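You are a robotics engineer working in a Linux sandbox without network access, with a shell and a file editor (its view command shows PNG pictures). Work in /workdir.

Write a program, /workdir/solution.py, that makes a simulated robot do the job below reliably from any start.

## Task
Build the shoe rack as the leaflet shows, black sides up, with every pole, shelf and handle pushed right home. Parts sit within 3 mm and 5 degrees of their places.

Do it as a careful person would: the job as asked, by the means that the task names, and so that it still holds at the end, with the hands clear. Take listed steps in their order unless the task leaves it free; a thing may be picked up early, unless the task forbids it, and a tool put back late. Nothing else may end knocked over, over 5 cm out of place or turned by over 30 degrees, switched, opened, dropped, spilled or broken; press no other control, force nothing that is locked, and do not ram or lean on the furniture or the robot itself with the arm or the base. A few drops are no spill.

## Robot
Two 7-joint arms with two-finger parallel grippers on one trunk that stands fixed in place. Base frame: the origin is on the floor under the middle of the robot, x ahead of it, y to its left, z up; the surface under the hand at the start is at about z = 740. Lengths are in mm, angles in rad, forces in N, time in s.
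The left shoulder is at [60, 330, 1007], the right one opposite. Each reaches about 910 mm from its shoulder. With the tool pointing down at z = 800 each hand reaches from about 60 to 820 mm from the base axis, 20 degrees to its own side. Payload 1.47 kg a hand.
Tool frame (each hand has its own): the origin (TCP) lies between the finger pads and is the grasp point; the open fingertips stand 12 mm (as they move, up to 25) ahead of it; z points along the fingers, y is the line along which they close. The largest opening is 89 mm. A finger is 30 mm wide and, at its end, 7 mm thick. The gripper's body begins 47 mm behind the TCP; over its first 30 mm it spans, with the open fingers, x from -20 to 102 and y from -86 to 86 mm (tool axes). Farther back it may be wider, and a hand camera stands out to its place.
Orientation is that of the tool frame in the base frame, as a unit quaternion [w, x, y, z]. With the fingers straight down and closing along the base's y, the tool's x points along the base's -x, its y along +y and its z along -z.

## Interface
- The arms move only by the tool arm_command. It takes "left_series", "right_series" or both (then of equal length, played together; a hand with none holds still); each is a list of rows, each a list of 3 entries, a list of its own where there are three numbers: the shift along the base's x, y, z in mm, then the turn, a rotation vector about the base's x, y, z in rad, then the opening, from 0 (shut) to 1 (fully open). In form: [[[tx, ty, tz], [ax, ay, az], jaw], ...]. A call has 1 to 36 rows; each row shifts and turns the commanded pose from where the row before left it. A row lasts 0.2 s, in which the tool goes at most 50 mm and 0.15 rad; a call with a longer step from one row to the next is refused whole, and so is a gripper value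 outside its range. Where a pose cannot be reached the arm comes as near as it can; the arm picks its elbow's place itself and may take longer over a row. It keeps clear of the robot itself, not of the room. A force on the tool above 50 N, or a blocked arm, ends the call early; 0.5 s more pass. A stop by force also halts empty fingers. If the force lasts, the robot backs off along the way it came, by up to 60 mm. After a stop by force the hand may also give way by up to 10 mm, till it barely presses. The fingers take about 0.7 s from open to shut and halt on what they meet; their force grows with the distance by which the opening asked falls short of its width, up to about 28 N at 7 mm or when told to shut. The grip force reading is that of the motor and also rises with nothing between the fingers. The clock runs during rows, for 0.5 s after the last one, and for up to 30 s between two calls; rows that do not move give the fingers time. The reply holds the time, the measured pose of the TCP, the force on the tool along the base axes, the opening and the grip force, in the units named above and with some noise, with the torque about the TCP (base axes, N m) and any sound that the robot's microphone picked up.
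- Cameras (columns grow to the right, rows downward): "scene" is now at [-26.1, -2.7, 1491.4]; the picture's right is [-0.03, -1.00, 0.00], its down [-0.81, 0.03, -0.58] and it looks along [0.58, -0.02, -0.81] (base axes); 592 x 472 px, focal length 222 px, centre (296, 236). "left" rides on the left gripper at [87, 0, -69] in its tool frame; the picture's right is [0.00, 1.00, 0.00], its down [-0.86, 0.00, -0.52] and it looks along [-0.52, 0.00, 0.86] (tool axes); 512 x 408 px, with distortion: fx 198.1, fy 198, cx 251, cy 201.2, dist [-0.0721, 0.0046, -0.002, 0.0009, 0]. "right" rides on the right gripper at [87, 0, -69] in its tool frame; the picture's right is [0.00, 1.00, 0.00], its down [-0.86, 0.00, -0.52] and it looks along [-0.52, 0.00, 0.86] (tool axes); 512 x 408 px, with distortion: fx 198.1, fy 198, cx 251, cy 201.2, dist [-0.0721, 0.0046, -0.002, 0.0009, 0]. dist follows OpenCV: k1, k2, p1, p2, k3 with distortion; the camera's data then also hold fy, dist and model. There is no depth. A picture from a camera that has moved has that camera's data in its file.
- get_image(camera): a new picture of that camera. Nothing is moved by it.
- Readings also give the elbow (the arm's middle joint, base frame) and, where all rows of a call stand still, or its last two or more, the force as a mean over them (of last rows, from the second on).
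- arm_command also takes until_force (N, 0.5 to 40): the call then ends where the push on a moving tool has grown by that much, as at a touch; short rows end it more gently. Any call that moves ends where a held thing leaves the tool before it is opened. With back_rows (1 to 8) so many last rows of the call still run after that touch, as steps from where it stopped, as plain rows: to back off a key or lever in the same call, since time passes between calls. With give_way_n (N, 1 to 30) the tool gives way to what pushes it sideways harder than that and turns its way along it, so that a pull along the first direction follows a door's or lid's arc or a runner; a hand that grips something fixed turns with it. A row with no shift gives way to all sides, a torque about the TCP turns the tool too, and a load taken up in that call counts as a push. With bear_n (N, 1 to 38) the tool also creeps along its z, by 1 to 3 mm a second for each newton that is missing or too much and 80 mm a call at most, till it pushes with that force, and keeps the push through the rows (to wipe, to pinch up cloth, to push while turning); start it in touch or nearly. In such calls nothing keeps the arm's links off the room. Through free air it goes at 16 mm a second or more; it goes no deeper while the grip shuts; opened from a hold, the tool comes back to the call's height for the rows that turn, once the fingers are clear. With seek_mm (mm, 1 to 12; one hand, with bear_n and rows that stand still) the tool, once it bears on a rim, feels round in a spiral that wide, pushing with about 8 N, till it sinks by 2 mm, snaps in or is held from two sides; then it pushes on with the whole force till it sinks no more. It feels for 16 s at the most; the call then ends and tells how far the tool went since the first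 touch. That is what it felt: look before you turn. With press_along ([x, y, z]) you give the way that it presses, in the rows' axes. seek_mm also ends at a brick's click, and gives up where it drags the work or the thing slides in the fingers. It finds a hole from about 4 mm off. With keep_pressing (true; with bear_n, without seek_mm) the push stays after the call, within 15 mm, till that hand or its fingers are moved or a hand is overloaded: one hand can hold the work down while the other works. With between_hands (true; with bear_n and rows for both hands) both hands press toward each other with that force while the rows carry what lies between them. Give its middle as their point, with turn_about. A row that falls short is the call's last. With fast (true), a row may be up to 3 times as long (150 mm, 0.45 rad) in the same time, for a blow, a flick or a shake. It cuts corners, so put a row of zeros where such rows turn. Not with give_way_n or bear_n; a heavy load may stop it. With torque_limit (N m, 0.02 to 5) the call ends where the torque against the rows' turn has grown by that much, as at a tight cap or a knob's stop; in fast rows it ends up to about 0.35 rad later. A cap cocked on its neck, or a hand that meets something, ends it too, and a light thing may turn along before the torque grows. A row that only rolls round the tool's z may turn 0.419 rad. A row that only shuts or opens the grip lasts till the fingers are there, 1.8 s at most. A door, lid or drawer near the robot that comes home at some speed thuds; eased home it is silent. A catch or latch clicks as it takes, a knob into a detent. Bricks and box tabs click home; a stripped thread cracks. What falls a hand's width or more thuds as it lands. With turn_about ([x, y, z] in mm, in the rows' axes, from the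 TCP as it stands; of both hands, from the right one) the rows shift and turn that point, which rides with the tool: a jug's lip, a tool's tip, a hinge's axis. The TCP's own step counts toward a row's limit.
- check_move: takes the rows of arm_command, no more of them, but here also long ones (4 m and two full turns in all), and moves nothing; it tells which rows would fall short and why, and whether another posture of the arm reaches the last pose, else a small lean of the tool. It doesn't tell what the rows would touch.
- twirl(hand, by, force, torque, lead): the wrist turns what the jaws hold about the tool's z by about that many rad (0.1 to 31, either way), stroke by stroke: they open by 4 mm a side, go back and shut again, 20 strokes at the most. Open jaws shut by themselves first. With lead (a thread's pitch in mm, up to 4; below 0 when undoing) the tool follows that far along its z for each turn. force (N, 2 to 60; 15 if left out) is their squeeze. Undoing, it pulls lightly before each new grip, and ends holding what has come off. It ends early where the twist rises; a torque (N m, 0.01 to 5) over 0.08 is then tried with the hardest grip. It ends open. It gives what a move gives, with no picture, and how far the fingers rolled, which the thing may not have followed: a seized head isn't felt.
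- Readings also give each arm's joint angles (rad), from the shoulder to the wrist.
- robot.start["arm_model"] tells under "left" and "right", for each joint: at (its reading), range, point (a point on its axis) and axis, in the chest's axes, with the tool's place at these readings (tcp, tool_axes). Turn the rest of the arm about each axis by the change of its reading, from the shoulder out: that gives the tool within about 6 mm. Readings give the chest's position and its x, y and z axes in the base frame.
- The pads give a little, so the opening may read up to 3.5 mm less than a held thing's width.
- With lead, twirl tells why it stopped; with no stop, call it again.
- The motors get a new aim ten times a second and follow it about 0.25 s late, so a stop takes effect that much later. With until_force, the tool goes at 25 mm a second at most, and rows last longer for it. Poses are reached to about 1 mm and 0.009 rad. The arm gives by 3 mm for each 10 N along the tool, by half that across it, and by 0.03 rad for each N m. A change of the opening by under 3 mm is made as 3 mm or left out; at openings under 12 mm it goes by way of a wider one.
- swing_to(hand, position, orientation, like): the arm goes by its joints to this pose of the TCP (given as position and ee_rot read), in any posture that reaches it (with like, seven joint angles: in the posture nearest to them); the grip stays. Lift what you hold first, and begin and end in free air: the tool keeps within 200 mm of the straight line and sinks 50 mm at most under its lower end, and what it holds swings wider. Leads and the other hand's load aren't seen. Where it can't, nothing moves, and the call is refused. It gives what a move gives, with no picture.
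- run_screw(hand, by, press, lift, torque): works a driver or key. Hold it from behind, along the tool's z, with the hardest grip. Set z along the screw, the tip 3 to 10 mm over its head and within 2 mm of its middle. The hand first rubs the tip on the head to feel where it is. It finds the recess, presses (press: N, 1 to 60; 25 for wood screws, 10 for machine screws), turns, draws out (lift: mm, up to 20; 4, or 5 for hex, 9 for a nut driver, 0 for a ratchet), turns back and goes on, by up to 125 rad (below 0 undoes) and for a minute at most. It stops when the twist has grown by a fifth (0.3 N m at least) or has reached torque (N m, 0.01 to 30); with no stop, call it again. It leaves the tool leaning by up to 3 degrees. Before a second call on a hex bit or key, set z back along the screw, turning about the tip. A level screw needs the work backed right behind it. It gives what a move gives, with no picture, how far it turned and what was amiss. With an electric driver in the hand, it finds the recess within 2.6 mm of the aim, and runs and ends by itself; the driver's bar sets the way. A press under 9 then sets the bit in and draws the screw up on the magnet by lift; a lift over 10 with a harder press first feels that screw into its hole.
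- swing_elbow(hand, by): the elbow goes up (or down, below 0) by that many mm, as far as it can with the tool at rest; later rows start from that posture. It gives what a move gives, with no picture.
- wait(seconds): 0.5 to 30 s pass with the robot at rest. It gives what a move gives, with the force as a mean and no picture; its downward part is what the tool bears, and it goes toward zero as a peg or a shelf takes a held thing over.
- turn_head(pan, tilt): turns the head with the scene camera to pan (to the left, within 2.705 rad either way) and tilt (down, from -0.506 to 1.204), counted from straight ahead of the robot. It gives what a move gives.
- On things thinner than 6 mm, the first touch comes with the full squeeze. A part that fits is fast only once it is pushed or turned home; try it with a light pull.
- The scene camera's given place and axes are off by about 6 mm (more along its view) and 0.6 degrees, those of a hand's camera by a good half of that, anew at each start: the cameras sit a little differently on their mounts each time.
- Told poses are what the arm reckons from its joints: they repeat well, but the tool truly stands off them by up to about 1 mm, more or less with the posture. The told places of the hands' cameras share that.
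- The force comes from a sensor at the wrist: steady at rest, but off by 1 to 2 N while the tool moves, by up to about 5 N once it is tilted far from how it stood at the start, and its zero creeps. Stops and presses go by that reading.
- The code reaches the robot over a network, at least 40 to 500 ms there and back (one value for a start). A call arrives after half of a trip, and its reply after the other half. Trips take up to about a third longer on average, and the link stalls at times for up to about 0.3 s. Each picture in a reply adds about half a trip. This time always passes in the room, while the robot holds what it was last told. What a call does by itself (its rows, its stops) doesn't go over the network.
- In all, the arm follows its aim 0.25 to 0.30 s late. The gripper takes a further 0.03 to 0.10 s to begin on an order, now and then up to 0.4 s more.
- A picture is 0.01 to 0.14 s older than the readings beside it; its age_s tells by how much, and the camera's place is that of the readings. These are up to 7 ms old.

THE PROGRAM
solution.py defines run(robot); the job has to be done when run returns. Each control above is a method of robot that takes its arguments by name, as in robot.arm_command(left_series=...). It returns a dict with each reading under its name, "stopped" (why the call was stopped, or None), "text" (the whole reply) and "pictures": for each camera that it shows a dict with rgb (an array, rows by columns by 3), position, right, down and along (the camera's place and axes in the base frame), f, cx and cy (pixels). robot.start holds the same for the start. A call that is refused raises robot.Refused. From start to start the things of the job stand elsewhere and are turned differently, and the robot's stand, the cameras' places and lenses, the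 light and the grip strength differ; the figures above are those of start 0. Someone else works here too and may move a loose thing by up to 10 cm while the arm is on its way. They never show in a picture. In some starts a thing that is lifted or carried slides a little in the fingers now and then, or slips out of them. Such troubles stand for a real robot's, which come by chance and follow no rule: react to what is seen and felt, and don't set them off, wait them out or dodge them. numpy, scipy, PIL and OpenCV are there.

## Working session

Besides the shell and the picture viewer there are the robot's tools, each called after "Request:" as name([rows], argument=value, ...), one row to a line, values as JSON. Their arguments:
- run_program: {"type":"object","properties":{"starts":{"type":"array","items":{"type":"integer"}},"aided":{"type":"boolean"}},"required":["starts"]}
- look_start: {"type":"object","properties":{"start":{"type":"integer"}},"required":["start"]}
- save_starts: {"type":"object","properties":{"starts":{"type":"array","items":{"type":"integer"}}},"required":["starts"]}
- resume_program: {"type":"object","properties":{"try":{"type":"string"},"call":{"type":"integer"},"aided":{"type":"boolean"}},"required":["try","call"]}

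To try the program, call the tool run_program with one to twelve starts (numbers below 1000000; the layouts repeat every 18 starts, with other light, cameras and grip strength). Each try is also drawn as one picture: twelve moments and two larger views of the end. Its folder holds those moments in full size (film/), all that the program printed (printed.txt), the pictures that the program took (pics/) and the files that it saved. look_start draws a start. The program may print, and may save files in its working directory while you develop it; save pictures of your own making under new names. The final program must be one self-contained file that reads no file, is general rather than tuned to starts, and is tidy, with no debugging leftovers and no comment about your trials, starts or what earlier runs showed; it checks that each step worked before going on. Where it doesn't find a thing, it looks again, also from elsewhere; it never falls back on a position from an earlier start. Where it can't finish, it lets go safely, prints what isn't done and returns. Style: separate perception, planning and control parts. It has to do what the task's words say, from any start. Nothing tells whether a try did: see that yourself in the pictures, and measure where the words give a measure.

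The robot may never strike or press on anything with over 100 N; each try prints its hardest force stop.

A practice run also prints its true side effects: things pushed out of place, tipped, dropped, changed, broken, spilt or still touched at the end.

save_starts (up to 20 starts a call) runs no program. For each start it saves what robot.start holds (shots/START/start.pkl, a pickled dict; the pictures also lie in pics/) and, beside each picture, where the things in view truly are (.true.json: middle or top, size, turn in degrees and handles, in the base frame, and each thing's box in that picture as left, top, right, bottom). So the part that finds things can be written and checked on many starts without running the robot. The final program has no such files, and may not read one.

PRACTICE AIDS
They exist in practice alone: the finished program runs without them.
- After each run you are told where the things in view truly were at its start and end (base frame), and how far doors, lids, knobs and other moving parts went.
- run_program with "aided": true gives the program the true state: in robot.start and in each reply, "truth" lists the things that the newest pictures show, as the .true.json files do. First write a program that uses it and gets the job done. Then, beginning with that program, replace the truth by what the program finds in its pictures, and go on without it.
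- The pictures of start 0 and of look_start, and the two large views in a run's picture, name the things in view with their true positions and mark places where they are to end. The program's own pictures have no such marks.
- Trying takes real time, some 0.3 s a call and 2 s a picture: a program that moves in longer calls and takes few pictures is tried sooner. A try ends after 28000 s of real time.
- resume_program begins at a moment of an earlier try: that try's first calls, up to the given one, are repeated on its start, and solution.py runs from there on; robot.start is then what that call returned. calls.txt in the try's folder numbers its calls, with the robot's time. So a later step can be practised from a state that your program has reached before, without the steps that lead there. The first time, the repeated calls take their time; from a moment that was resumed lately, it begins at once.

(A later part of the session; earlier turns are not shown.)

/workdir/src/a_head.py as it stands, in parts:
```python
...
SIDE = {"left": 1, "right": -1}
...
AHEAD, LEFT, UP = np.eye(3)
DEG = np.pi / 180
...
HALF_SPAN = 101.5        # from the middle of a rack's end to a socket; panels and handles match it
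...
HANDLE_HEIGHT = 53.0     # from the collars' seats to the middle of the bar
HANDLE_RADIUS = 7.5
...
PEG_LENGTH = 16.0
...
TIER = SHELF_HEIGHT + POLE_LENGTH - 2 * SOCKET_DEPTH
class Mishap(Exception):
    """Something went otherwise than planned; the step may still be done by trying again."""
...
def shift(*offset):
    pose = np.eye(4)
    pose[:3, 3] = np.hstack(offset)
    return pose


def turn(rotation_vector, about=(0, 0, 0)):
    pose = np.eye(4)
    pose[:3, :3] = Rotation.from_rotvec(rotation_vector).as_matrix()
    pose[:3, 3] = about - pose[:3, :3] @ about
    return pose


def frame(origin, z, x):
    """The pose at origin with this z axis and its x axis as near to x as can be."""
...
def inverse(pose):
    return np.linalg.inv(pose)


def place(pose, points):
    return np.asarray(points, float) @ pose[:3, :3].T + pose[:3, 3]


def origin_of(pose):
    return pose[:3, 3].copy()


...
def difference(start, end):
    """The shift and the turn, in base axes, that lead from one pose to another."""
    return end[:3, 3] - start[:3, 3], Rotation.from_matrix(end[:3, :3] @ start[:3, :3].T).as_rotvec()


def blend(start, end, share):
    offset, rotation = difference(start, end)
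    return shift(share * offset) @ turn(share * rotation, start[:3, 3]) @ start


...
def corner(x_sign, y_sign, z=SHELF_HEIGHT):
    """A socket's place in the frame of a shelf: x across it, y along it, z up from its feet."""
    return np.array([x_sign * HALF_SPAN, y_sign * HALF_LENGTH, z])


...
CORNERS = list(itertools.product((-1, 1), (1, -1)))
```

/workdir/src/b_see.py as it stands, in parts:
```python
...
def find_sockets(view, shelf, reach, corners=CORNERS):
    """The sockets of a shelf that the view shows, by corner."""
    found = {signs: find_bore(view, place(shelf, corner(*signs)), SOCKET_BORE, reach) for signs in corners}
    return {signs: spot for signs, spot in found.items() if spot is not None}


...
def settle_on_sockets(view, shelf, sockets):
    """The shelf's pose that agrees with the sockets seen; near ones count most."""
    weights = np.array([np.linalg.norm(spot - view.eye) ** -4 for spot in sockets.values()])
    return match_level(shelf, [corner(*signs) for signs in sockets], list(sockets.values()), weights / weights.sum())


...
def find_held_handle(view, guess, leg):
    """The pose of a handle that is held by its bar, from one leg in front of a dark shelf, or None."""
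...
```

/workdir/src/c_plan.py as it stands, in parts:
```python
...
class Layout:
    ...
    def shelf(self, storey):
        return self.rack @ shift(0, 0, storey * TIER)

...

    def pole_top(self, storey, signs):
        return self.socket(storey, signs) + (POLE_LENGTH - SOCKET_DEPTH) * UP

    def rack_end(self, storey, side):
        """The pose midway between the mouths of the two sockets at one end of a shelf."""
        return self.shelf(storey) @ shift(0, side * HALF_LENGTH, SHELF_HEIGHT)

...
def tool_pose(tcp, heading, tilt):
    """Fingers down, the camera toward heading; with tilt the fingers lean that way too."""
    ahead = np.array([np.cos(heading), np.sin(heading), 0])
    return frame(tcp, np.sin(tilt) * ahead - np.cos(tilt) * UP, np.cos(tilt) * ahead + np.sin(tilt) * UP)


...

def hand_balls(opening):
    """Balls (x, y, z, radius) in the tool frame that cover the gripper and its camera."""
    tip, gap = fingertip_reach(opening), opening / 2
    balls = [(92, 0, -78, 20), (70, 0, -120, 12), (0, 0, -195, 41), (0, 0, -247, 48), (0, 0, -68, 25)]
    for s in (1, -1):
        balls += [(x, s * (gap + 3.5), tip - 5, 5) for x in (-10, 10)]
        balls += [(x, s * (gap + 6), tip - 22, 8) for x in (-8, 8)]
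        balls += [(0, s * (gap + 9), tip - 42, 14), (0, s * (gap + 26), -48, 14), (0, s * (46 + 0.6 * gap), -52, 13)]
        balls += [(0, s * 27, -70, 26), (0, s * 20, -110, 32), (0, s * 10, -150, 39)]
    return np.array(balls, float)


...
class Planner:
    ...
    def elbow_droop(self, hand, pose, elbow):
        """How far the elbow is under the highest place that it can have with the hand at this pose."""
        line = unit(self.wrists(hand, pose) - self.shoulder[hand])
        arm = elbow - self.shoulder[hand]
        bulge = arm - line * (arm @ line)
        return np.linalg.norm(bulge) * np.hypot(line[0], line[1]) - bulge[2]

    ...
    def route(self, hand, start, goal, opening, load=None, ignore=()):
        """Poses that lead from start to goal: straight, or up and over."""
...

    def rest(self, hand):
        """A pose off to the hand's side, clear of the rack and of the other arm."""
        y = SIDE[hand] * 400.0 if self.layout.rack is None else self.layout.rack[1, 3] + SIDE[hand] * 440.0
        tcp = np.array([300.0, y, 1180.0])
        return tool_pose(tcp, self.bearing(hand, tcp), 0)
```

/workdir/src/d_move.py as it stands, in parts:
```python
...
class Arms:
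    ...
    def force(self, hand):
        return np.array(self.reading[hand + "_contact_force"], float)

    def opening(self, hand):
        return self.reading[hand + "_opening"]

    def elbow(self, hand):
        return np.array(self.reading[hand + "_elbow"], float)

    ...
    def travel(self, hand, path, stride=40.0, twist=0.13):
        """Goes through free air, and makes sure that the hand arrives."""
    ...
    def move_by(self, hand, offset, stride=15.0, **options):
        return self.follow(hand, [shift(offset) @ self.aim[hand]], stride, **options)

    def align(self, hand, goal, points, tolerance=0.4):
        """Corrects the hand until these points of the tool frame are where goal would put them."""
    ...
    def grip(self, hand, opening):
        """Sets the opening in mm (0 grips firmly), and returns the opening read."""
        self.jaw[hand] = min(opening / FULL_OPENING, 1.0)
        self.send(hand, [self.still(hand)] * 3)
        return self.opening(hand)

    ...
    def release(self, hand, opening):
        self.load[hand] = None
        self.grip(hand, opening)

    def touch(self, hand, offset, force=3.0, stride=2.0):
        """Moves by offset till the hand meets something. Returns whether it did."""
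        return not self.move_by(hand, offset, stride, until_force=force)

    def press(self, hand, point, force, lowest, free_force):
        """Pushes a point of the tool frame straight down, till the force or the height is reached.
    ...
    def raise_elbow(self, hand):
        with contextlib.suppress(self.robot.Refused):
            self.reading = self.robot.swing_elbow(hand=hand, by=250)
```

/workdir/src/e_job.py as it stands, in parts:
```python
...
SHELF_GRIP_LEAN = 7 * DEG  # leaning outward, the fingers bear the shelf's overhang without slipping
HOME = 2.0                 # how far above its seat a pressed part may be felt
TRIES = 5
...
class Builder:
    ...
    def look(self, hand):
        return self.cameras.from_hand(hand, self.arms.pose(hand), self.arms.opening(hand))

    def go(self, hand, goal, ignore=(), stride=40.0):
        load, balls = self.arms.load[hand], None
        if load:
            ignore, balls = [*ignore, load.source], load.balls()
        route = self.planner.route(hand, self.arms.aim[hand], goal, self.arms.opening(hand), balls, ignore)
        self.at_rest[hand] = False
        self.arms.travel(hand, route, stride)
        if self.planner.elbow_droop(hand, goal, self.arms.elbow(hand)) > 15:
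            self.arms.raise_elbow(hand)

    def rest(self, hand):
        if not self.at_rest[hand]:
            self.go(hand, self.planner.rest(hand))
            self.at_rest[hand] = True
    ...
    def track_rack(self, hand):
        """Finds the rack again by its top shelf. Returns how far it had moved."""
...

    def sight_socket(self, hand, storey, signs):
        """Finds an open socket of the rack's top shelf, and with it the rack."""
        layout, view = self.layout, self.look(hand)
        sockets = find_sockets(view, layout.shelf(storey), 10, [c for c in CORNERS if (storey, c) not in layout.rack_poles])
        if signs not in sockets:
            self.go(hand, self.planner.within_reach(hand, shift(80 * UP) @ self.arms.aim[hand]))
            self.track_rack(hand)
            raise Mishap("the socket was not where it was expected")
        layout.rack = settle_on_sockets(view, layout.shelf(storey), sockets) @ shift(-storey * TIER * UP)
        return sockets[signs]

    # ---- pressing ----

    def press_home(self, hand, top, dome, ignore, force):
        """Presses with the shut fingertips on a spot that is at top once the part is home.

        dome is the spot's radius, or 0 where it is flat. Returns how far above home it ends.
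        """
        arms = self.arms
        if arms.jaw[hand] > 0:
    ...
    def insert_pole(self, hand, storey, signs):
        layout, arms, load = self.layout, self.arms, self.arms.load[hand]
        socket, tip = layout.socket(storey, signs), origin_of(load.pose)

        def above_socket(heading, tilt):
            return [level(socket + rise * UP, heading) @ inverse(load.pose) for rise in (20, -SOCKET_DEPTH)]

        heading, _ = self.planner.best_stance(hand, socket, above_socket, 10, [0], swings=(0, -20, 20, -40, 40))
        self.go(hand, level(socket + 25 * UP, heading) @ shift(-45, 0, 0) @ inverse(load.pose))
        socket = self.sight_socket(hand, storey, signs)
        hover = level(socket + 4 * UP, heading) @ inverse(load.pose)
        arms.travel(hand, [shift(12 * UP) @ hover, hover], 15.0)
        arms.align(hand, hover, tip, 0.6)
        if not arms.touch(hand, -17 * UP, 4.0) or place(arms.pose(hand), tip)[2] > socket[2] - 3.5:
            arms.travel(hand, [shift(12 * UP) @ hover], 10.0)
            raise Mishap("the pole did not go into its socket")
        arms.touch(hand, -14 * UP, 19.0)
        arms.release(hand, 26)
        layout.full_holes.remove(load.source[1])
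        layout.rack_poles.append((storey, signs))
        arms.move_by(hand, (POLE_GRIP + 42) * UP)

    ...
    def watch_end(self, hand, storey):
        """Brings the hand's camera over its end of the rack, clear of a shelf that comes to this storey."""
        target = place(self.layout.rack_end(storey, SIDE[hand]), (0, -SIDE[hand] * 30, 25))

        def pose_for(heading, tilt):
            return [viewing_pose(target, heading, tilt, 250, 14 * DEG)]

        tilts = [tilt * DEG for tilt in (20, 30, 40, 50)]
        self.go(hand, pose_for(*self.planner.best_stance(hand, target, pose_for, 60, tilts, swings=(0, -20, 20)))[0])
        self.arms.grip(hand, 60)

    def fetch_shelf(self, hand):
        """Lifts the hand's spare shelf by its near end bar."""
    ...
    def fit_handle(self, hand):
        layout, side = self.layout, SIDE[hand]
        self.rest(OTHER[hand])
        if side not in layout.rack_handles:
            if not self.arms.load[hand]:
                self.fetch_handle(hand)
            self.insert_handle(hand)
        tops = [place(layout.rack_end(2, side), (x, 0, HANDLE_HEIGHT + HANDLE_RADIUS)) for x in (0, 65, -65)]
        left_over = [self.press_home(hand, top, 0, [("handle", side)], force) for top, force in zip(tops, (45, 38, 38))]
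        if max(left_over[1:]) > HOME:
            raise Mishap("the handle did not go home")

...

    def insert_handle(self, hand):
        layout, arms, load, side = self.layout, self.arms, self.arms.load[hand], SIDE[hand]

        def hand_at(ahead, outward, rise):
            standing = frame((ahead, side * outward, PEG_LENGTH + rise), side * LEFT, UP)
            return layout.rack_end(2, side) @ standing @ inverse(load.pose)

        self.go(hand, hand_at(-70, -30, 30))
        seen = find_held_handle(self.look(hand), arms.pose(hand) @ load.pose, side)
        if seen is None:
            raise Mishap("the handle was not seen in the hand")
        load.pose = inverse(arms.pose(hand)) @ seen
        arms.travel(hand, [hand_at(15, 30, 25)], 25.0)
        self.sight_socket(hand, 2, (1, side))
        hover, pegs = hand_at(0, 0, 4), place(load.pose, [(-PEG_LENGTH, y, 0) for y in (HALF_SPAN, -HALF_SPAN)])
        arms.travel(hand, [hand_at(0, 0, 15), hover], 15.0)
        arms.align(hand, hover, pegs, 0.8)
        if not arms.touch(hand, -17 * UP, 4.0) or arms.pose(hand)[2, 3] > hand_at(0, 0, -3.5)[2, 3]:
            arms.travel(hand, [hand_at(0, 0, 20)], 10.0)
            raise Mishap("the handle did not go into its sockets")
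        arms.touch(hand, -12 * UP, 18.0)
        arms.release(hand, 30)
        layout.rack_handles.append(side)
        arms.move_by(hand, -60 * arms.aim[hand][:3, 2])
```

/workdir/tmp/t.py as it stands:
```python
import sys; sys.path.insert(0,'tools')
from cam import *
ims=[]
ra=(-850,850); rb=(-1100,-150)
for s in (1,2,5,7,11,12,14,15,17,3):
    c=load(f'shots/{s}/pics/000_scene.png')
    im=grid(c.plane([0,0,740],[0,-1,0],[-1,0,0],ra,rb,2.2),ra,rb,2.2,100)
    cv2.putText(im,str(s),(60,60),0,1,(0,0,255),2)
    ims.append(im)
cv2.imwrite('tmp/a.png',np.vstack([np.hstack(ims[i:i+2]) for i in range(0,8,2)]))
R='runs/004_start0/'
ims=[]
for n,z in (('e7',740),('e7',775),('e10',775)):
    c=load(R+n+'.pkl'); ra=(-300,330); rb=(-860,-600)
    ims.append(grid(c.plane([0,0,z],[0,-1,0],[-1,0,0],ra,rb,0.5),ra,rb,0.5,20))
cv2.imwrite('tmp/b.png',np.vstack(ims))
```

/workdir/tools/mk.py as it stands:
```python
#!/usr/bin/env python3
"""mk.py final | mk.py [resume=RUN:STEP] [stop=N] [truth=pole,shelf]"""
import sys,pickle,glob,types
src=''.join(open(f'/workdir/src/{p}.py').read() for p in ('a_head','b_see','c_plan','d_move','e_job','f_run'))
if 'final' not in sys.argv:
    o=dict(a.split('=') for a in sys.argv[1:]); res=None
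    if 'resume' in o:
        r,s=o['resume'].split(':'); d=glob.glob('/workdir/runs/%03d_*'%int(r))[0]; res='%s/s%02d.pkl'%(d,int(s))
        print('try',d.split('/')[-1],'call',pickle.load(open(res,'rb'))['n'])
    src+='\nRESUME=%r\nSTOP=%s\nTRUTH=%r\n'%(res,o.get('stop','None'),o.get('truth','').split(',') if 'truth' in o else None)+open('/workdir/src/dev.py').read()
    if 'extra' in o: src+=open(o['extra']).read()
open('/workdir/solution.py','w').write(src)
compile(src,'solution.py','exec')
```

```bash
cd /workdir; cat src/b_see.py
```

```text
# ======================================================================================
# Perception
# ======================================================================================

LIGHT, WOOD = 0, 1


class View:
    """A picture with its camera: samples brightness and wood colour at points in space."""

    def __init__(self, picture, pose=None):
        self.pose = self.told_pose(picture) if pose is None else pose
        self.focal = np.array([picture["f"], picture.get("fy", picture["f"])], np.float32)
        self.centre = np.array([picture["cx"], picture["cy"]], np.float32)
        self.distortion = [float(k) for k in picture.get("dist", np.zeros(5))]
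        rgb = np.asarray(picture["rgb"], np.float32)
        light = rgb.mean(axis=2)
        bright = np.percentile(light, 85)
        white = np.median(rgb[light > 0.8 * bright], axis=0)
        smooth = cv2.GaussianBlur(rgb / white, (0, 0), 0.7)
        wood = (smooth[..., 0] - smooth[..., 2]) / (smooth[..., 0] + smooth[..., 2] + 0.15)
        self.layers = np.dstack([light / bright, 2 * wood]).astype(np.float32)

    @staticmethod
    def told_pose(picture):
        return frame(picture["position"], picture["along"], picture["right"])

    @property
    def eye(self):
        return origin_of(self.pose)

    def project(self, points):
        """Pixel positions of points; far outside the picture for those behind the camera."""
        local = (np.asarray(points, np.float32) - self.eye.astype(np.float32)) @ self.pose[:3, :3].astype(np.float32)
        depth = np.maximum(local[..., 2], 1e-2)
        x, y = np.clip(local[..., 0] / depth, -2.4, 2.4), np.clip(local[..., 1] / depth, -2.4, 2.4)
        k1, k2, p1, p2, k3 = self.distortion
        r2 = x * x + y * y
        gain = 1 + r2 * (k1 + r2 * (k2 + r2 * k3)) + 2 * (p1 * y + p2 * x)
        return np.stack([x * gain + p2 * r2, y * gain + p1 * r2], axis=-1) * self.focal + self.centre

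    def sample(self, pixels, layer):
        """Values at rows of pixel positions, from the layer named for each row; NaN where unseen."""
        pixels = np.ascontiguousarray(pixels, np.float32)
        values = cv2.remap(self.layers, pixels, None, cv2.INTER_LINEAR, borderValue=(np.nan, np.nan))
        return np.where(np.reshape(layer, (-1, 1)) == WOOD, values[..., WOOD], values[..., LIGHT])

    def hide(self, points):
        """Leaves out the part of the picture that a convex body with these corners covers."""
        hull = cv2.convexHull(np.round(self.project(points)).astype(np.int32))
        cv2.fillConvexPoly(self.layers, hull, (np.nan, np.nan))

    def hide_gripper(self, tool, opening):
        tip = fingertip_reach(opening)
        for sign in (1, -1):
            for half_width, part in ((15.5, [(0, tip), (8, tip), (0, tip - 45), (8, tip - 45)]),
                                     (9, [(0, tip - 14), (14, tip - 14), (0, tip - 45), (18, tip - 45)]),
                                     (13, [(0, tip - 42), (22, tip - 42), (-5, -50), (48, -50), (48, -43)])):
                points = [(x, sign * max(opening / 2 + y, 0), z) for y, z in part for x in (-half_width, half_width)]
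                self.hide(place(tool, points))
        for y in range(-90, 90, 20):
            self.hide(place(tool, list(itertools.product((-22, 22), (y, y + 20), (-46, -70)))))


def fingertip_reach(opening):
    """How far the fingertips stand ahead of the TCP."""
    return 24 - 12 * (opening / 89) ** 2


# An outline is an array with a row for each bit of edge: its place, the direction in which the
# picture gets brighter (or more wood-coloured) across it, and the layer that shows it.

def edges(points, directions, layer=LIGHT):
    points, directions = np.broadcast_arrays(points, unit(directions))
    return np.column_stack([points, directions, np.full(len(points), layer)])


def ring_edges(centre, radius, count=20):
    """A level circle that is darker inside."""
    angles = np.arange(count) * 2 * np.pi / count
    outward = np.column_stack([np.cos(angles), np.sin(angles), 0 * angles])
    return edges(centre + radius * outward, outward)


def tube_edges(a, b, radius, eye, bright, step=6):
    points = spaced(a, b, step)
    across = unit(np.cross(np.subtract(b, a), points - eye))
    sense = -1 if bright else 1
    return np.vstack([edges(points + s * radius * across, sense * s * across) for s in (1, -1)])


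def dome_edges(centre, axis, radius, eye, bright, count=9):
    """The rounded end of a tube that points along axis."""
    across = unit(np.cross(axis, centre - eye))
    forward = unit(np.cross(centre - eye, across))
    angles = np.linspace(0.15, np.pi - 0.15, count)[:, None]
    outward = np.cos(angles) * across + np.sin(angles) * forward
    return edges(centre + radius * outward, -outward if bright else outward)


def board_outline(size, eye, step=16):
    """The silhouette of a wooden box that stands on its frame's origin."""
    rows = []
    for axis, sign in itertools.product((0, 1), (1, -1)):
        outward, along = sign * np.eye(3)[axis], np.eye(3)[1 - axis]
        facing = eye @ outward > size[axis] / 2
        middle = outward * size[axis] / 2 + (0 if facing else size[2]) * UP
        half = along * (size[1 - axis] / 2 - 5)
        rows.append(edges(spaced(middle - half, middle + half, min(step, size[1 - axis] / 6)), -outward, WOOD))
    return np.vstack(rows)


def block_outline(eye, empty_holes=()):
    holes = [ring_edges(hole_in_block(hole), HOLE_RADIUS) for hole in empty_holes]
    return np.vstack([board_outline(BLOCK_SIZE, eye)] + holes)


def stand_outline(eye):
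    return board_outline(STAND_SIZE, eye)


def cloth_outline(eye):
    rows = []
    for sign in (1, -1):
        rows.append(edges(spaced((-85, sign * 183.5, 30), (85, sign * 183.5, 30), 12), sign * LEFT))
        rod = tube_edges((sign * 91, -172, 24), (sign * 91, 172, 24), 6, eye, bright=False, step=20)
        rows.append(rod[rod[:, 3] * sign > 0])
    return np.vstack(rows)


def shelf_outline(eye, open_sockets=()):
    rows = [cloth_outline(eye)] + [ring_edges(corner(*signs), SOCKET_BORE) for signs in open_sockets]
    for end, edge in itertools.product((1, -1), (1, -1)):
        y = end * HALF_LENGTH + edge * END_BAR_WIDTH / 2
        rows.append(edges(spaced((-78, y, END_BAR_TOP), (78, y, END_BAR_TOP), 12), -edge * LEFT))
    return np.vstack(rows)


def leg_outline(eye, y):
    """In a handle's frame, x leads from between the collars' seats to the bar, and y along the bar."""
    parts = ((POLE_RADIUS - PEG_LENGTH, -5, POLE_RADIUS), (2, COLLAR_LENGTH - 2, COLLAR_RADIUS),
             (COLLAR_LENGTH + 3, HANDLE_HEIGHT - HANDLE_BEND, HANDLE_RADIUS))
    rows = [tube_edges((start, y, 0), (end, y, 0), radius, eye, True, 3) for start, end, radius in parts]
    return np.vstack(rows + [dome_edges(np.array([POLE_RADIUS - PEG_LENGTH, y, 0]), -AHEAD, POLE_RADIUS, eye, True)])


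def handle_outline(eye):
    straight = HALF_SPAN - HANDLE_BEND
    bar = tube_edges((HANDLE_HEIGHT, -straight, 0), (HANDLE_HEIGHT, straight, 0), HANDLE_RADIUS, eye, True, 5)
    return np.vstack([bar, leg_outline(eye, HALF_SPAN), leg_outline(eye, -HALF_SPAN)])


def search(view, outline, poses, width, contrast=0.12):
    """Scores each pose by how clearly the outline shows there, width mm to either side of its edges."""
    rows = outline(place(inverse(poses[len(poses) // 2]), view.eye))
    scores = []
    for batch in np.array_split(np.asarray(poses, np.float32), len(poses) // 2000 + 1):
        sides = []
        for sense in (1, -1):
            points = np.column_stack([rows[:, :3] + sense * width * rows[:, 3:6], np.ones(len(rows))])
            placed = (points.astype(np.float32) @ batch[:, :3].reshape(-1, 4).T).reshape(len(rows), -1, 3)
            sides.append(view.sample(view.project(placed), rows[:, 6]))
        scores.append(np.nan_to_num(np.tanh((sides[0] - sides[1]) / contrast)).mean(axis=0))
    return np.concatenate(scores)


def poses_around(pose, reach, step, yaw_reach=0.0, yaw_step=1.0):
    """A grid of poses shifted in a pose's own xy plane and turned about its z."""
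    def grid(limit, stride):
        return np.arange(-int(limit / stride), int(limit / stride) + 1) * stride

    xs, ys = (grid(limit, step) for limit in np.broadcast_to(reach, 2))
    offsets = np.array(list(itertools.product(xs, ys, [0]))) @ pose[:3, :3].T
    turned = np.array([pose @ turn(yaw * UP) for yaw in grid(yaw_reach, yaw_step)])
    poses = np.repeat(turned[:, None], len(offsets), axis=1)
    poses[:, :, :3, 3] += offsets
    return poses.reshape(-1, 4, 4)


def best_pose(view, outline, poses, width, contrast=0.12):
    scores = search(view, outline, poses, width, contrast)
    return poses[np.argmax(scores)], float(scores.max())


def measure_edges(view, rows, pose, reach):
    """For each bit of edge: its place, its normal in the picture, the offset (px) and strength found."""
    points = place(pose, rows[:, :3])
    pixels = view.project(points)
    normals = rows[:, 3:6] @ pose[:3, :3].T
    across = view.project(points + 0.5 * normals) - pixels
    sight = unit(points - view.eye)
    tangents = np.where(np.abs(rows[:, 5:6]) < 1e-9, np.cross(pose[:3, 2], normals), np.cross(sight, normals))
    along = unit(view.project(points + 0.5 * unit(tangents)) - pixels)
    across = unit(across - along * np.sum(across * along, axis=1, keepdims=True))
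    offsets = np.arange(-reach - 1.5, reach + 1.51, 0.5)
    spots = pixels[:, None] + offsets[:, None] * across[:, None]
    profile = sum(view.sample(spots + k * along[:, None], rows[:, 6]) for k in (-0.7, 0, 0.7)) / 3
    seen = np.isfinite(profile).all(axis=1)
    profile = np.nan_to_num(profile)
    slope = (profile[:, 4:] + profile[:, 3:-1] - profile[:, 1:-3] - profile[:, :-4]) / 3
    offsets = offsets[2:-2]
    is_peak = (slope[:, 1:-1] >= slope[:, :-2]) & (slope[:, 1:-1] >= slope[:, 2:])
    appeal = is_peak * np.sqrt(np.maximum(slope[:, 1:-1], 0)) * np.exp(-0.5 * (offsets[1:-1] / reach) ** 2)
    peak = np.argmax(appeal, axis=1) + 1
    before, top, after = (slope[np.arange(len(rows)), peak + k] for k in (-1, 0, 1))
    found = offsets[peak] + 0.25 * np.clip((after - before) / np.maximum(2 * top - before - after, 1e-9), -1, 1)
    strength = np.where(appeal.max(axis=1) > 0, top, 0)
    return points[seen], across[seen], found[seen], strength[seen]


def fit(view, outline, pose, spread, reaches=(4, 3, 2, 1.5, 1.5), faint=0.02, pivot=(0, 0, 0)):
    """Draws a pose onto the edges in the view.

    spread says how far the pose may be off along and about its own axes. Blur shifts all edges to
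    their bright or dark side alike, so that shift is fitted too. Returns the pose and the share of
    the outline that edges back.
    """
    spread, probes = np.asarray(spread, float), np.repeat([0.5, 2e-3], 3)
    start, change, support = pose, np.zeros(7), 0.0
    for reach in reaches:
        rows = outline(place(inverse(pose), view.eye))
        points, across, offsets, strength = measure_edges(view, rows, pose, reach)
        local = place(inverse(pose), points)
        moves = [view.project(place(nudge(pose, probe, pivot), local)) - view.project(points) for probe in np.diag(probes)]
        slopes = np.column_stack([np.einsum("kni,ni->nk", moves, across) / probes * spread, np.full(len(offsets), 0.4)])
        weights = strength ** 2 / (strength ** 2 + faint ** 2)
        step, change[6] = np.zeros(7), 0
        for scale in (reach, reach / 2, reach / 2.5, reach / 2.5):
            trust = weights / (1 + ((offsets - slopes @ step) / scale) ** 2) ** 2 / 0.5 ** 2
            step = np.linalg.solve(slopes.T * trust @ slopes + np.eye(7), slopes.T * trust @ offsets - change)
        change += step
        pose = nudge(start, change[:6] * spread, pivot)
        support = float(np.sum(weights * (np.abs(offsets - slopes @ step) < 0.8)) / len(rows))
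    return pose, support


def find_on_table(view, outline, guess, reach, yaw_reach, step=6.0, contrast=0.12):
    """Searches round a guess for a thing that lies on the table. Returns its pose and a score."""
    pose, score = best_pose(view, outline, poses_around(guess, reach, step, yaw_reach, step / 150), step, contrast)
    pose, _ = best_pose(view, outline, poses_around(pose, step, step / 3, step / 150, step / 450), step / 2, contrast)
    pose, _ = fit(view, outline, pose, (3, 3, 0, 0, 0, 0.02), (3, 2, 2))
    return pose, score


def find_bore(view, guess, radius, reach, rim=1.6, contrast=0.15):
    """The middle of a dark, level opening near a guess and at the guess's height, or None."""
    def mouth(eye):
        return ring_edges(np.zeros(3), radius)

    pose, score = best_pose(view, mouth, poses_around(shift(guess), reach, 1.0), rim, contrast)
    if score < 0.7:
        return None
    pose, support = fit(view, mouth, pose, (2, 2, 0, 0, 0, 0), (2, 1.5, 1.5), faint=contrast / 7.5)
    return origin_of(pose) if support > 0.65 else None


def find_sockets(view, shelf, reach, corners=CORNERS):
    """The sockets of a shelf that the view shows, by corner."""
    found = {signs: find_bore(view, place(shelf, corner(*signs)), SOCKET_BORE, reach) for signs in corners}
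    return {signs: spot for signs, spot in found.items() if spot is not None}


def find_panel(view, guess, reach):
    """The pose of the middle of an upright panel's top edge, by the mouths of its sleeves, or None."""
    local = [(-HALF_SPAN, 0, 0), (HALF_SPAN, 0, 0)]
    mouths = [find_bore(view, spot, SLEEVE_BORE, reach, 1.1, 0.04) for spot in place(guess, local)]
    if mouths[0] is None or mouths[1] is None or abs(np.linalg.norm(mouths[1] - mouths[0]) - 2 * HALF_SPAN) > 4:
        return None
    return match_level(guess, local, mouths, np.ones(2))


def match_level(pose, local, seen, weights):
    """Shifts and turns a pose about the vertical so that its local points fall on those seen."""
    placed, seen = place(pose, local), np.asarray(seen)
    middle, seen_middle = (np.average(points, axis=0, weights=weights) for points in (placed, seen))
    a, b = placed - middle, seen - seen_middle
    yaw = np.arctan2(weights @ np.cross(a, b)[:, 2], weights @ np.sum(a[:, :2] * b[:, :2], axis=1) + 1e-9)
    return shift((seen_middle - middle) * (1, 1, 0)) @ turn(yaw * UP, middle) @ pose


def settle_on_sockets(view, shelf, sockets):
    """The shelf's pose that agrees with the sockets seen; near ones count most."""
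    weights = np.array([np.linalg.norm(spot - view.eye) ** -4 for spot in sockets.values()])
    return match_level(shelf, [corner(*signs) for signs in sockets], list(sockets.values()), weights / weights.sum())


def find_shelf_outline(view, guess, reach=120, yaw_reach=15 * DEG):
    """A level shelf, by its cloth and then its end bars. Returns the pose and the share backed by edges."""
    pose, _ = find_on_table(view, cloth_outline, guess, reach, yaw_reach)
    pose, _ = best_pose(view, shelf_outline, poses_around(pose, (4, 80), 2.0, 0.01, 0.005), 2.5)
    return fit(view, shelf_outline, pose, (3, 3, 0, 0, 0, 0.02), (3, 2, 1.5))


def find_held_shelf(view, guess, held_side):
    """The pose of a shelf that hangs by one end bar, from a view of its other end, or None."""
    far = [signs for signs in CORNERS if signs[1] != held_side]
    outline, pivot = functools.partial(shelf_outline, open_sockets=far), corner(0, held_side, END_BAR_TOP)
    steps = itertools.product(np.arange(-3, 3.1, 1.5), held_side * np.arange(-0.09, 0.18, 0.005), np.arange(-0.04, 0.041, 0.004))
    pose, _ = best_pose(view, outline, np.array([nudge(guess, (0, y, 0, pitch, 0, yaw), pivot) for y, pitch, yaw in steps]), 2.0)
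    pose, _ = fit(view, outline, pose, (1, 2, 1, 0.02, 0.01, 0.02), (3, 2, 1.5), pivot=pivot)
    sockets = find_sockets(view, pose, 3, far)
    return settle_on_sockets(view, pose, sockets) if len(sockets) == 2 else None


def find_shelf(view, guess, reach=120, yaw_reach=15 * DEG):
    """A level shelf, by its outline and then its sockets. Returns the pose and the sockets, or None."""
    pose, _ = find_shelf_outline(view, guess, reach, yaw_reach)
    sockets = find_sockets(view, pose, 8)
    while len(sockets) >= 2:
        settled = settle_on_sockets(view, pose, sockets)
        misfit = {signs: np.linalg.norm(place(settled, corner(*signs)) - spot) / np.linalg.norm(spot - view.eye)
                  for signs, spot in sockets.items()}
        worst = max(misfit, key=misfit.get)
        if misfit[worst] < 0.02:
            return settled, sockets
        del sockets[worst]
    return None


def find_handle(view, guess, reach, yaw_reach):
    """The pose of a handle that lies on the table, or None."""
    pose, score = find_on_table(view, handle_outline, guess, reach, yaw_reach, 5.0, 0.06)
    return pose if score > 0.55 else None


def find_held_handle(view, guess, leg):
    """The pose of a handle that is held by its bar, from one leg in front of a dark shelf, or None."""
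    outline, pivot = functools.partial(leg_outline, y=leg * HALF_SPAN), (HANDLE_HEIGHT, 0, 0)
    steps = itertools.product(np.arange(-16, 16.1, 1.0), np.arange(-0.4, 0.41, 0.015))
    pose, _ = best_pose(view, outline, np.array([nudge(guess, (0, y, 0, 0, roll, 0), pivot) for y, roll in steps]), 1.5)
    pose, support = fit(view, outline, pose, (0.3, 2, 0.3, 0, 0.03, 0), (4, 3, 3), pivot=pivot)
    return pose if support > 0.4 else None


def solve_mount(sightings, shelf):
    """How a hand camera truly sits, from its sightings of a shelf's sockets from several poses.

    A sighting is the camera's assumed pose, a corner and the direction to it in the camera's axes.
    Returns the step from the assumed pose to the true one, the shelf's pose and the typical misfit.
    """
    def shelf_at(values):
        return nudge(shelf, (values[6], values[7], 0, 0, 0, values[8]))

    def misfits(values):
        gaps = []
        for camera, signs, direction in sightings:
            spot = place(inverse(nudge(camera, values[:6])) @ shelf_at(values), corner(*signs))
            gaps.append((unit(spot) - direction) * 250)
        return np.concatenate(gaps + [values[:3] / 12, values[3:6] / 0.02])

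    result = least_squares(misfits, np.zeros(9), loss="cauchy", f_scale=0.7, x_scale=[1, 1, 1] + [4e-3] * 3 + [1, 1, 4e-3])
    return result.x[:6], shelf_at(result.x), float(np.median(np.linalg.norm(result.fun[:-6].reshape(-1, 3), axis=1)))


class Cameras:
    """Takes pictures. A hand camera's pose is the hand's pose with the camera's mount on it."""

    def __init__(self, robot, tools):
        self.robot = robot
        self.head = np.array(robot.start["head pan, tilt"])
        self.mount = {hand: inverse(tools[hand]) @ View.told_pose(robot.start["pictures"][hand]) for hand in HANDS}

    def overview(self, pan=0.0, tilt=0.0):
        """A picture from the head, turned by this much from how it stood at the start."""
        aim = np.add(self.robot.start["head pan, tilt"], (pan, tilt))
        if np.abs(aim - self.head).max() > 0.01:
            self.robot.turn_head(pan=float(aim[0]), tilt=float(np.clip(aim[1], -0.5, 1.2)))
            self.head = aim
        return View(self.robot.get_image(camera="scene")["pictures"]["scene"])

    def from_hand(self, hand, tool, opening):
        view = View(self.robot.get_image(camera=hand)["pictures"][hand], tool @ self.mount[hand])
        view.hide_gripper(tool, opening)
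        return view
```

```bash
cd /workdir; ls runs | tail -12; cat tools/t.py tools/lg.py; nproc; free -g; tools/lg.py 31 | cut -c1-220 | tail -90
```

```text
020_start0
021_start0
022_start0
023_start0
024_start0
025_start0
026_start0
027_start0
028_start0
029_start0
030_start0
031_start0
import sys,pickle,glob,time,json
import numpy as np, cv2
from scipy.spatial.transform import Rotation
def loadsrc(g,parts=('a_head','b_see')):
    for p in parts: exec(compile(open(f'/workdir/src/{p}.py').read(),p,'exec'),g)
def draw(view,rgb,items,scale=3,crop=None,inv=np.linalg.inv):
    im=cv2.resize(rgb[:,:,::-1],None,fx=scale,fy=scale,interpolation=cv2.INTER_CUBIC)
    m=cv2.resize(np.isnan(view.layers[...,0]).astype(np.uint8),None,fx=scale,fy=scale,interpolation=cv2.INTER_NEAREST)
    cs,_=cv2.findContours(m,cv2.RETR_LIST,cv2.CHAIN_APPROX_NONE); cv2.drawContours(im,cs,-1,(255,128,0),1)
    for k,(outline,pose) in enumerate(items):
        T=inv(pose); rows=outline(T[:3,:3]@view.eye+T[:3,3])
        uv=(view.project(rows[:,:3]@pose[:3,:3].T+pose[:3,3])+0.5)*scale-0.5
        for u,v in uv:
            if abs(u)<9999 and abs(v)<9999: cv2.circle(im,(int(u*16),int(v*16)),16,[(0,0,255),(0,255,0),(0,255,255),(255,0,255)][k%4],-1,cv2.LINE_AA,4)
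    if crop: im=im[crop[1]*scale:crop[3]*scale,crop[0]*scale:crop[2]*scale]
    return im
def montage(ims,out,width=1800):
    H=max(i.shape[0] for i in ims); W=max(i.shape[1] for i in ims)
    ims=[cv2.copyMakeBorder(i,0,H-i.shape[0],0,W-i.shape[1],0) for i in ims]
    nc=max(1,min(len(ims),width//W))
    while len(ims)%nc: ims.append(ims[0]*0)
    cv2.imwrite(out,np.vstack([np.hstack(ims[i:i+nc]) for i in range(0,len(ims),nc)]))
def loadview(g,run,n):
    d=glob.glob('/workdir/runs/%03d_*'%run)[0]; m=pickle.load(open('%s/v%04d.pkl'%(d,n),'rb'))
    p=dict(m['picture'],rgb=cv2.imread('%s/v%04d.png'%(d,n))[:,:,::-1].copy()); v=g['View'](p,m['pose']); v.rgb=p['rgb']; v.meta=m
    if 'tool' in m: v.tool=m['tool']; v.hide_gripper(v.tool,m['opening'])
    return v
def loadstate(run,step):
    return pickle.load(open(glob.glob('/workdir/runs/%03d_*'%run)[0]+'/s%02d.pkl'%step,'rb'))
#!/usr/bin/env python3
"""lg.py RUN [from_step [to_step]] [-g regex] [-v regex] : compact log"""
import sys,glob,re
a=sys.argv[1:]; g=v=None
if '-g' in a: i=a.index('-g'); g=a[i+1]; del a[i:i+2]
if '-v' in a: i=a.index('-v'); v=a[i+1]; del a[i:i+2]
d=glob.glob('/workdir/runs/%03d_*'%int(a[0]))[0]; lo=int(a[1]) if len(a)>1 else 0; hi=int(a[2]) if len(a)>2 else 999
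step=-1
for l in open(d+'/log.txt'):
    m=re.search(r'===== (\d+)',l)
    if m: step=int(m.group(1))
    if not lo<=step<=hi: continue
    if not m and ((g and not re.search(g,l)) or (v and re.search(v,l))): continue
    l=re.sub(r' T\[[^\]]*\]','',l); l=re.sub(r' j3 \S+ j7 \S+','',l); l=l.replace('  -> None','').replace(' z(0.000 0.000 1.000)','').replace('  ->',' ->'); l=re.sub(r'\|\d+\]',']',l); l=re.sub(r' +',' ',l)
    print(l.rstrip()[:230])
2
               total        used        free      shared  buff/cache   available
Mem:               3           0           3           0           0           3
Swap:              0           0           0bash: tools/lg.py: Permission denied
```

```bash
cd /workdir; ls -la tools; python3 tools/lg.py 31 | cut -c1-220 | tail -70; ls runs/031_start0 | head -50
```

```text
total 40
drwxr-xr-x 2 agent agent 4096 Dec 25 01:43 .
drwxr-xr-x 9 agent agent 4096 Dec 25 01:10 ..
-rw-r--r-- 1 agent agent 2158 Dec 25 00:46 cam.py
-rw-r--r-- 1 agent agent 3246 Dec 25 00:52 explib.py
-rw-r--r-- 1 agent agent  541 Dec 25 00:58 kin.py
-rw-r--r-- 1 agent agent  485 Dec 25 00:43 layouts.py
-rw-r--r-- 1 agent agent  819 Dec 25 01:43 lg.py
-rwxr-xr-x 1 agent agent  822 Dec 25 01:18 mk.py
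-rw-r--r-- 1 agent agent 1848 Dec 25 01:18 t.py
-rw-r--r-- 1 agent agent  755 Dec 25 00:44 up.py
[817] align right at <308.8 -113.2 802.0 y-89.09 z(0.204 0.006 -0.979)> F[ 0. -0.3 -0.4] o26.1 sw-6
[818] touch -> True right at <308.3 -112.7 768.4 y-88.94 z(0.200 0.005 -0.980)> F[-1.5 -1.2 4.2] o26.1 sw-2
[820] grip -> 14.800 right at <308.1 -112.5 769.2 y-89.02 z(0.207 0.003 -0.978)> F[0. 0. 0.] o14.8 sw-2
[821] route [(240, -328, 1057)] gap -5 stretch 282
[822] travel right at <241.4 -327.9 1057.2 y-89.02 z(0.208 0.005 -0.978)> F[ 0. 0.2 -0.6] o14.8 sw31
[822] route [(240, -328, 1262), (389, -229, 1262), (389, -229, 1222)] gap 27 stretch 485
[823] travel right at <390.5 -228.8 1221.4 y-0.05 z(0.002 0.972 0.236)> F[ 0. 0.1 -0.3] o14.8 sw106
[824] raise_elbow right at <390.7 -229.6 1222.0 y0.20 z(-0.002 0.972 0.233)> F[-0.1 0.3 -0.6] o14.8 sw46
[825] view 825 right
[825] HELD handle truth-belief [ 0.7 -0.3 -1.4] tilt 0 yaw -90.0
[825] truth ha[461, 169, 1151]|90.0,0 ha[392, -208, 1198]|-90.0,0
[825] find_held_handle
[825] EXC Mishap('the handle was not seen in the hand')
[825] ===== 18 right handle
[825] route [(389, -229, 1222)] gap 27 stretch 319
[826] travel right at <390.7 -229.5 1221.9 y0.36 z(-0.005 0.972 0.233)> F[ 0.1 0. -0.5] o14.8 sw46
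[827] >> right hand out of reach, approached as far as the arm can: row 1
[827] raise_elbow right at <390.6 -229.2 1222.0 y0.27 z(-0.004 0.972 0.233)> F[ 0.1 0.1 -0.5] o14.8 sw10
[828] view 828 right
[828] HELD handle truth-belief [ 0.8 -0.7 -1.4] tilt 0 yaw -90.0
[828] truth ha[461, 169, 1151]|90.0,0 ha[392, -208, 1198]|-90.0,0
[828] find_held_handle -> <391.5 -207.3 1174.2 y-108.83 z(0.005 -1.000 -0.006)>
[829] travel right at <475.3 -288.6 1216.6 y0.27 z(-0.004 0.973 0.232)> F[ 0. 0. -0.1] o14.8 sw-2
[830] view 830 right
[830] HELD handle truth-belief [ 0.8 -0.1 -0.8] tilt 0 yaw -90.0
[830] truth ha[461, 169, 1151]|90.0,0 ha[477, -267, 1193]|-90.0,0
[830] find_sockets -> {(1, -1):[ 560.5 -232.5 1128. ]}
[831] travel right at <459.3 -254.2 1195.8 y0.27 z(-0.004 0.972 0.233)> F[-0.1 0.3 -0.2] o14.8 sw0
[832] align right at <458.3 -255.2 1196.0 y0.27 z(-0.004 0.972 0.233)> F[ 0. 0. -0.4] o14.8 sw0
[833] touch -> True right at <458.6 -255.0 1185.8 y-0.05 z(0.002 0.974 0.226)> F[ 0.1 -0.5 1.3] o14.8 sw0
[834] touch -> True right at <458.0 -254.9 1183.5 y-0.16 z(0.003 0.973 0.232)> F[ 0.1 -0.8 1.6] o14.8 sw0
[835] grip -> 29.600 right at <458.0 -254.9 1183.6 y-0.10 z(0.004 0.972 0.233)> F[-0.1 0. 0.5] o29.6 sw0
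[837] grip -> 0.000 right at <458.3 -313.2 1169.4 y-0.27 z(0.007 0.973 0.232)> F[-0.2 0. 0. ] o0.0 sw-5
[837] best_stance -> (0.239, 0.087)
[837] route [(472, -230, 1236)] gap 55 stretch 571
[838] travel right at <472.6 -228.6 1235.8 y13.00 z(0.089 0.016 -0.996)> F[-0.2 -0.1 -0.3] o0.0 sw0
[839] align right at <471.3 -230.5 1235.5 y12.99 z(0.087 0.016 -0.996)> F[ 0.2 -0.1 -0.3] o0.0 sw0
[840] touch -> True right at <471.7 -230.3 1222.1 y12.99 z(0.087 0.016 -0.996)> F[ 0.5 -0.1 0.5] o0.0 sw0
[850] press -> (1153.737, 0.000) right at <472.6 -231.0 1178.1 y13.21 z(0.059 0.015 -0.998)> F[ 0.3 -0.1 -0.2] o0.0 sw0
[851] travel right at <471.1 -228.7 1235.3 y13.79 z(0.080 0.024 -0.997)> F[ 0.5 0.9 -0.6] o0.0 sw0
[851] EXC Mishap('the part was not under the fingers that were to press it')
[851] ===== 18 right handle
[851] best_stance -> (0.239, 0.087)
[851] route [(472, -230, 1236)] gap 83 stretch 571
[852] travel right at <471.0 -229.5 1235.6 y13.67 z(0.079 0.026 -0.997)> F[ 0.1 -0.1 -0.4] o0.0 sw0
[852] align right at <471.0 -229.5 1235.6 y13.67 z(0.079 0.026 -0.997)> F[ 0.1 -0.1 -0.4] o0.0 sw0
[853] touch -> False right at <471.6 -229.2 1207.6 y13.67 z(0.079 0.026 -0.997)> F[-0.1 -0.2 -0.2] o0.0 sw0
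[855] press -> (1175.035, 0.100) right at <471.7 -229.2 1200.2 y13.67 z(0.079 0.026 -0.997)> F[ 0. -0.1 -0.4] o0.0 sw0
[856] travel right at <471.2 -229.3 1235.3 y13.67 z(0.079 0.026 -0.997)> F[ 0.1 0. -0.3] o0.0 sw0
[856] EXC Mishap('the part was not under the fingers that were to press it')
[856] ===== 18 right handle
[856] best_stance -> (0.239, 0.087)
[856] route [(472, -230, 1236)] gap 83 stretch 571
[857] travel right at <471.2 -229.3 1235.1 y13.67 z(0.079 0.026 -0.997)> F[ 0.1 0. -0.3] o0.0 sw0
[857] align right at <471.2 -229.3 1235.1 y13.67 z(0.079 0.026 -0.997)> F[ 0.1 0. -0.3] o0.0 sw0
[858] touch -> False right at <471.5 -229.2 1208.0 y13.67 z(0.079 0.026 -0.997)> F[ 0.1 0. -0.4] o0.0 sw0
[860] press -> (1175.035, -0.300) right at <471.5 -229.2 1200.1 y13.67 z(0.079 0.026 -0.997)> F[-0.1 -0.1 -0.6] o0.0 sw0
[861] travel right at <471.4 -229.4 1235.8 y13.67 z(0.079 0.026 -0.997)> F[-0.1 0. -0.6] o0.0 sw0
[861] EXC Mishap('the part was not under the fingers that were to press it')
[861] ===== 18 right handle
[861] best_stance -> (0.239, 0.087)
[861] route [(472, -230, 1236)] gap 83 stretch 571
[862] travel right at <471.7 -229.5 1236.1 y13.67 z(0.079 0.026 -0.997)> F[ 0.2 -0.1 -0.3] o0.0 sw0
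[862] align right at <471.7 -229.5 1236.1 y13.67 z(0.079 0.026 -0.997)> F[ 0.2 -0.1 -0.3] o0.0 sw0
[863] touch -> False right at <472.2 -229.2 1207.8 y13.67 z(0.079 0.026 -0.997)> F[ 0.1 0. -0.3] o0.0 sw0
[865] press -> (1175.535, 0.100) right at <471.8 -228.3 1201.7 y13.67 z(0.079 0.026 -0.997)> F[ 0.3 -0.2 -0.1] o0.0 sw0
[866] travel right at <471.3 -229.4 1236.7 y13.67 z(0.081 0.026 -0.996)> F[ 0.2 0.1 -0.5] o0.0 sw0
[866] EXC Mishap('the part was not under the fingers that were to press it')
[866] route [(472, -230, 1276), (300, -470, 1276), (300, -470, 1180)] gap 21 stretch 604
[867] travel right at <300.4 -469.6 1181.0 y-30.02 z(-0.003 0.005 -1.000)> F[ 0.2 -0.1 -0.3] o0.0 sw21
calls.txt
film
film.png
log.txt
pics
printed.txt
s17.pkl
s18.pkl
s19.pkl
solution.py
v0754.pkl
v0754.png
v0756.pkl
v0756.png
v0765.pkl
v0765.png
v0767.pkl
v0767.png
v0811.pkl
v0811.png
v0813.pkl
v0813.png
v0825.pkl
v0825.png
v0828.pkl
v0828.png
v0830.pkl
v0830.png
```

```bash
cd /workdir; chmod +x tools/*.py; python3 - <<'E'
import re
p='src/e_job.py'; s=open(p).read()
old=s[s.index("        route = self.planner.route(hand, self.arms.aim[hand], goal"):s.index("    def rest(self, hand):")]
new='''        route = self.planner.route(hand, self.arms.aim[hand], goal, self.arms.opening(hand), balls, ignore)
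        self.at_rest[hand] = False
        for stage in stages(self.arms.aim[hand], route):
            self.arms.travel(hand, stage, stride)
            for _ in range(2):
                if self.planner.elbow_droop(hand, stage[-1], self.arms.elbow(hand)) > 15:
                    self.arms.raise_elbow(hand)

'''
s=s.replace(old,new)
old=s[s.index("    def insert_handle(self, hand):"):]
new='''    def insert_handle(self, hand):
        layout, arms, load, side = self.layout, self.arms, self.arms.load[hand], SIDE[hand]

        def hand_at(ahead, outward, rise, roll=0):
            standing = frame((ahead, side * outward, PEG_LENGTH + rise), side * LEFT, UP)
            pose = layout.rack_end(2, side) @ standing @ inverse(load.pose)
            return turn(side * roll * DEG * layout.rack[:3, 0], origin_of(pose)) @ pose

        self.go(hand, layout.rack_end(2, side) @ tool_pose((-30, side * 60, 100), 0, 20 * DEG))
        self.sight_sockets(hand, 2, [(1, side), (-1, side)])
        self.go(hand, hand_at(-70, -20, 30, 50))
        seen = find_held_handle(self.look(hand), arms.pose(hand) @ load.pose, side)
        if seen is None:
            raise Mishap("the handle was not seen in the hand")
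        load.pose = inverse(arms.pose(hand)) @ seen
        hover, pegs = hand_at(0, 0, 4), place(load.pose, [(-PEG_LENGTH, y, 0) for y in (HALF_SPAN, -HALF_SPAN)])
        self.go(hand, hand_at(0, 0, 25))
        arms.travel(hand, [hover], 15.0)
        arms.align(hand, hover, pegs, 0.8)
        free = arms.force(hand)
        if not arms.touch(hand, -17 * UP, 4.0) or arms.pose(hand)[2, 3] > hand_at(0, 0, -3.5)[2, 3]:
            arms.travel(hand, [hand_at(0, 0, 20)], 10.0)
            raise Mishap("the handle did not go into its sockets")
        bar = place(load.pose, (HANDLE_HEIGHT, 0, 0))
        arms.press(hand, bar, 44.0, place(hand_at(0, 0, -PEG_LENGTH - 4), bar)[2], free)
        arms.release(hand, 30)
        layout.rack_handles.append(side)
        arms.move_by(hand, -60 * arms.aim[hand][:3, 2])
'''
s=s.replace(old,new)
old=s[s.index("    def sight_socket(self"):s.index("    # ---- pressing ----")]
new='''    def sight_sockets(self, hand, storey, wanted):
        """Finds open sockets of the rack's top shelf, and with them the rack. Returns them by corner."""
        layout, view = self.layout, self.look(hand)
        sockets = find_sockets(view, layout.shelf(storey), 10, layout.open_sockets(storey))
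        if not set(wanted) <= set(sockets):
            self.watch_end(hand, storey)
            self.track_rack(hand)
            raise Mishap("the socket was not where it was expected")
        layout.rack = settle_on_sockets(view, layout.shelf(storey), sockets) @ shift(-storey * TIER * UP)
        return sockets

'''
s=s.replace(old,new)
s=s.replace("socket = self.sight_socket(hand, storey, signs)","socket = self.sight_sockets(hand, storey, [signs])[signs]")
s=s.replace("(x, 0, HANDLE_HEIGHT + HANDLE_RADIUS)) for x in (0, 65, -65)]","(x, 0, HANDLE_FELT_TOP)) for x in (0, 65, -65)]")
s=s.replace("HOME = 2.0 ","HANDLE_FELT_TOP = 59.0     # a handle's top over its seats, as the pads feel it under a firm push\nHOME = 2.0 ")
s=s.replace("""swings=(0, -20, 20)))[0])
        self.arms.grip(hand, 60)
""","""swings=(0, -20, 20)))[0])
        if not self.arms.load[hand]:
            self.arms.grip(hand, 60)
""")
open(p,'w').write(s)
p='src/c_plan.py'; s=open(p).read()
s=s.replace('''    def pole_top(self, storey, signs):''','''    def open_sockets(self, storey):
        return [signs for signs in CORNERS if (storey, signs) not in self.rack_poles and signs[1] not in self.rack_handles]

    def pole_top(self, storey, signs):''')
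s=s.replace('''def hand_balls(opening):''','''def stages(start, route, most_turn=0.7):
    """Cuts a route into parts, none of which turns the hand by much more than most_turn."""
    stage, turned = [], 0.0
    for goal in route:
        angle = np.linalg.norm(difference(start, goal)[1])
        count = int(angle / most_turn) + 1
        for k in range(count):
            if stage and turned + angle / count > most_turn:
                yield stage
                stage, turned = [], 0.0
            stage.append(blend(start, goal, (k + 1) / count))
            turned += angle / count
        start = goal
    yield stage


def hand_balls(opening):''')
open(p,'w').write(s)
E
tools/mk.py resume=29:17 truth=handle,shelf
```

```text
try 029_start0 call 749
```

Request:
resume_program(try="029_start0", call=749, aided=true)

```text
start 0: the program ran to its end; ended at 1014 s after 47 calls; force stops 0; side effects: none; picture: runs/032_start0/film.png
truly, at the start (base frame, mm): cloth shelf middle [461.0, -37.0, 763.0], turned -90.0 degrees; cloth shelf middle [470.0, 460.0, 763.0], turned 1.0 degrees; cloth shelf middle [473.0, -503.0, 763.0], turned -1.0 degrees; steel pole middle [667.0, 102.0, 825.0], turned -86.0 degrees; steel pole middle [674.0, 52.0, 825.0], turned -86.0 degrees; steel pole middle [675.0, 5.0, 825.0], turned -86.0 degrees; steel pole middle [679.0, -46.0, 825.0], turned -86.0 degrees; sleeved panel middle [525.0, 258.0, 812.0], turned -88.0 degrees; sleeved panel middle [470.0, -299.0, 812.0], turned -90.0 degrees; steel pole middle [683.0, -96.0, 825.0], turned -86.0 degrees; steel pole middle [689.0, -144.0, 825.0], turned -86.0 degrees; steel pole middle [694.0, -197.0, 825.0], turned -86.0 degrees; steel pole middle [698.0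, -245.0, 825.0], turned -86.0 degrees; sleeved panel middle [524.0, 308.0, 812.0], turned -88.0 degrees; sleeved panel middle [470.0, -349.0, 812.0], turned -90.0 degrees; rack handle middle [279.0, 130.0, 748.0], turned -1.0 degrees
truly, at the end (base frame, mm): cloth shelf middle [462.0, -29.0, 763.0], turned -91.0 degrees; cloth shelf middle [461.0, -29.0, 934.0], turned 89.0 degrees; cloth shelf middle [461.0, -29.0, 1105.0], turned 89.0 degrees; steel pole middle [365.0, 176.0, 1020.0], turned -41.0 degrees; sleeved panel middle [466.0, 172.0, 846.0], turned -91.0 degrees; sleeved panel middle [457.0, -232.0, 846.0], turned -91.0 degrees; steel pole middle [355.0, -229.0, 1019.0], turned -156.0 degrees; sleeved panel middle [526.0, 309.0, 812.0], turned -88.0 degrees; sleeved panel middle [457.0, -231.0, 1017.0], turned -91.0 degrees; rack handle middle [279.0, 130.0, 748.0], turned -1.0 degrees; rack handle middle [284.0, -114.0, 748.0], turned 1.0 degrees
(step 17 call 770) left handle: the socket was not where it was expected
(step 17 call 774) left handle: the socket was not where it was expected
(step 17 call 778) left handle: the socket was not where it was expected
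(step 17 call 782) left handle: the socket was not where it was expected
(step 17 call 786) left handle: the socket was not where it was expected
NOT DONE ['left handle']
calls 796 clock 1013.9 cpu 3
```

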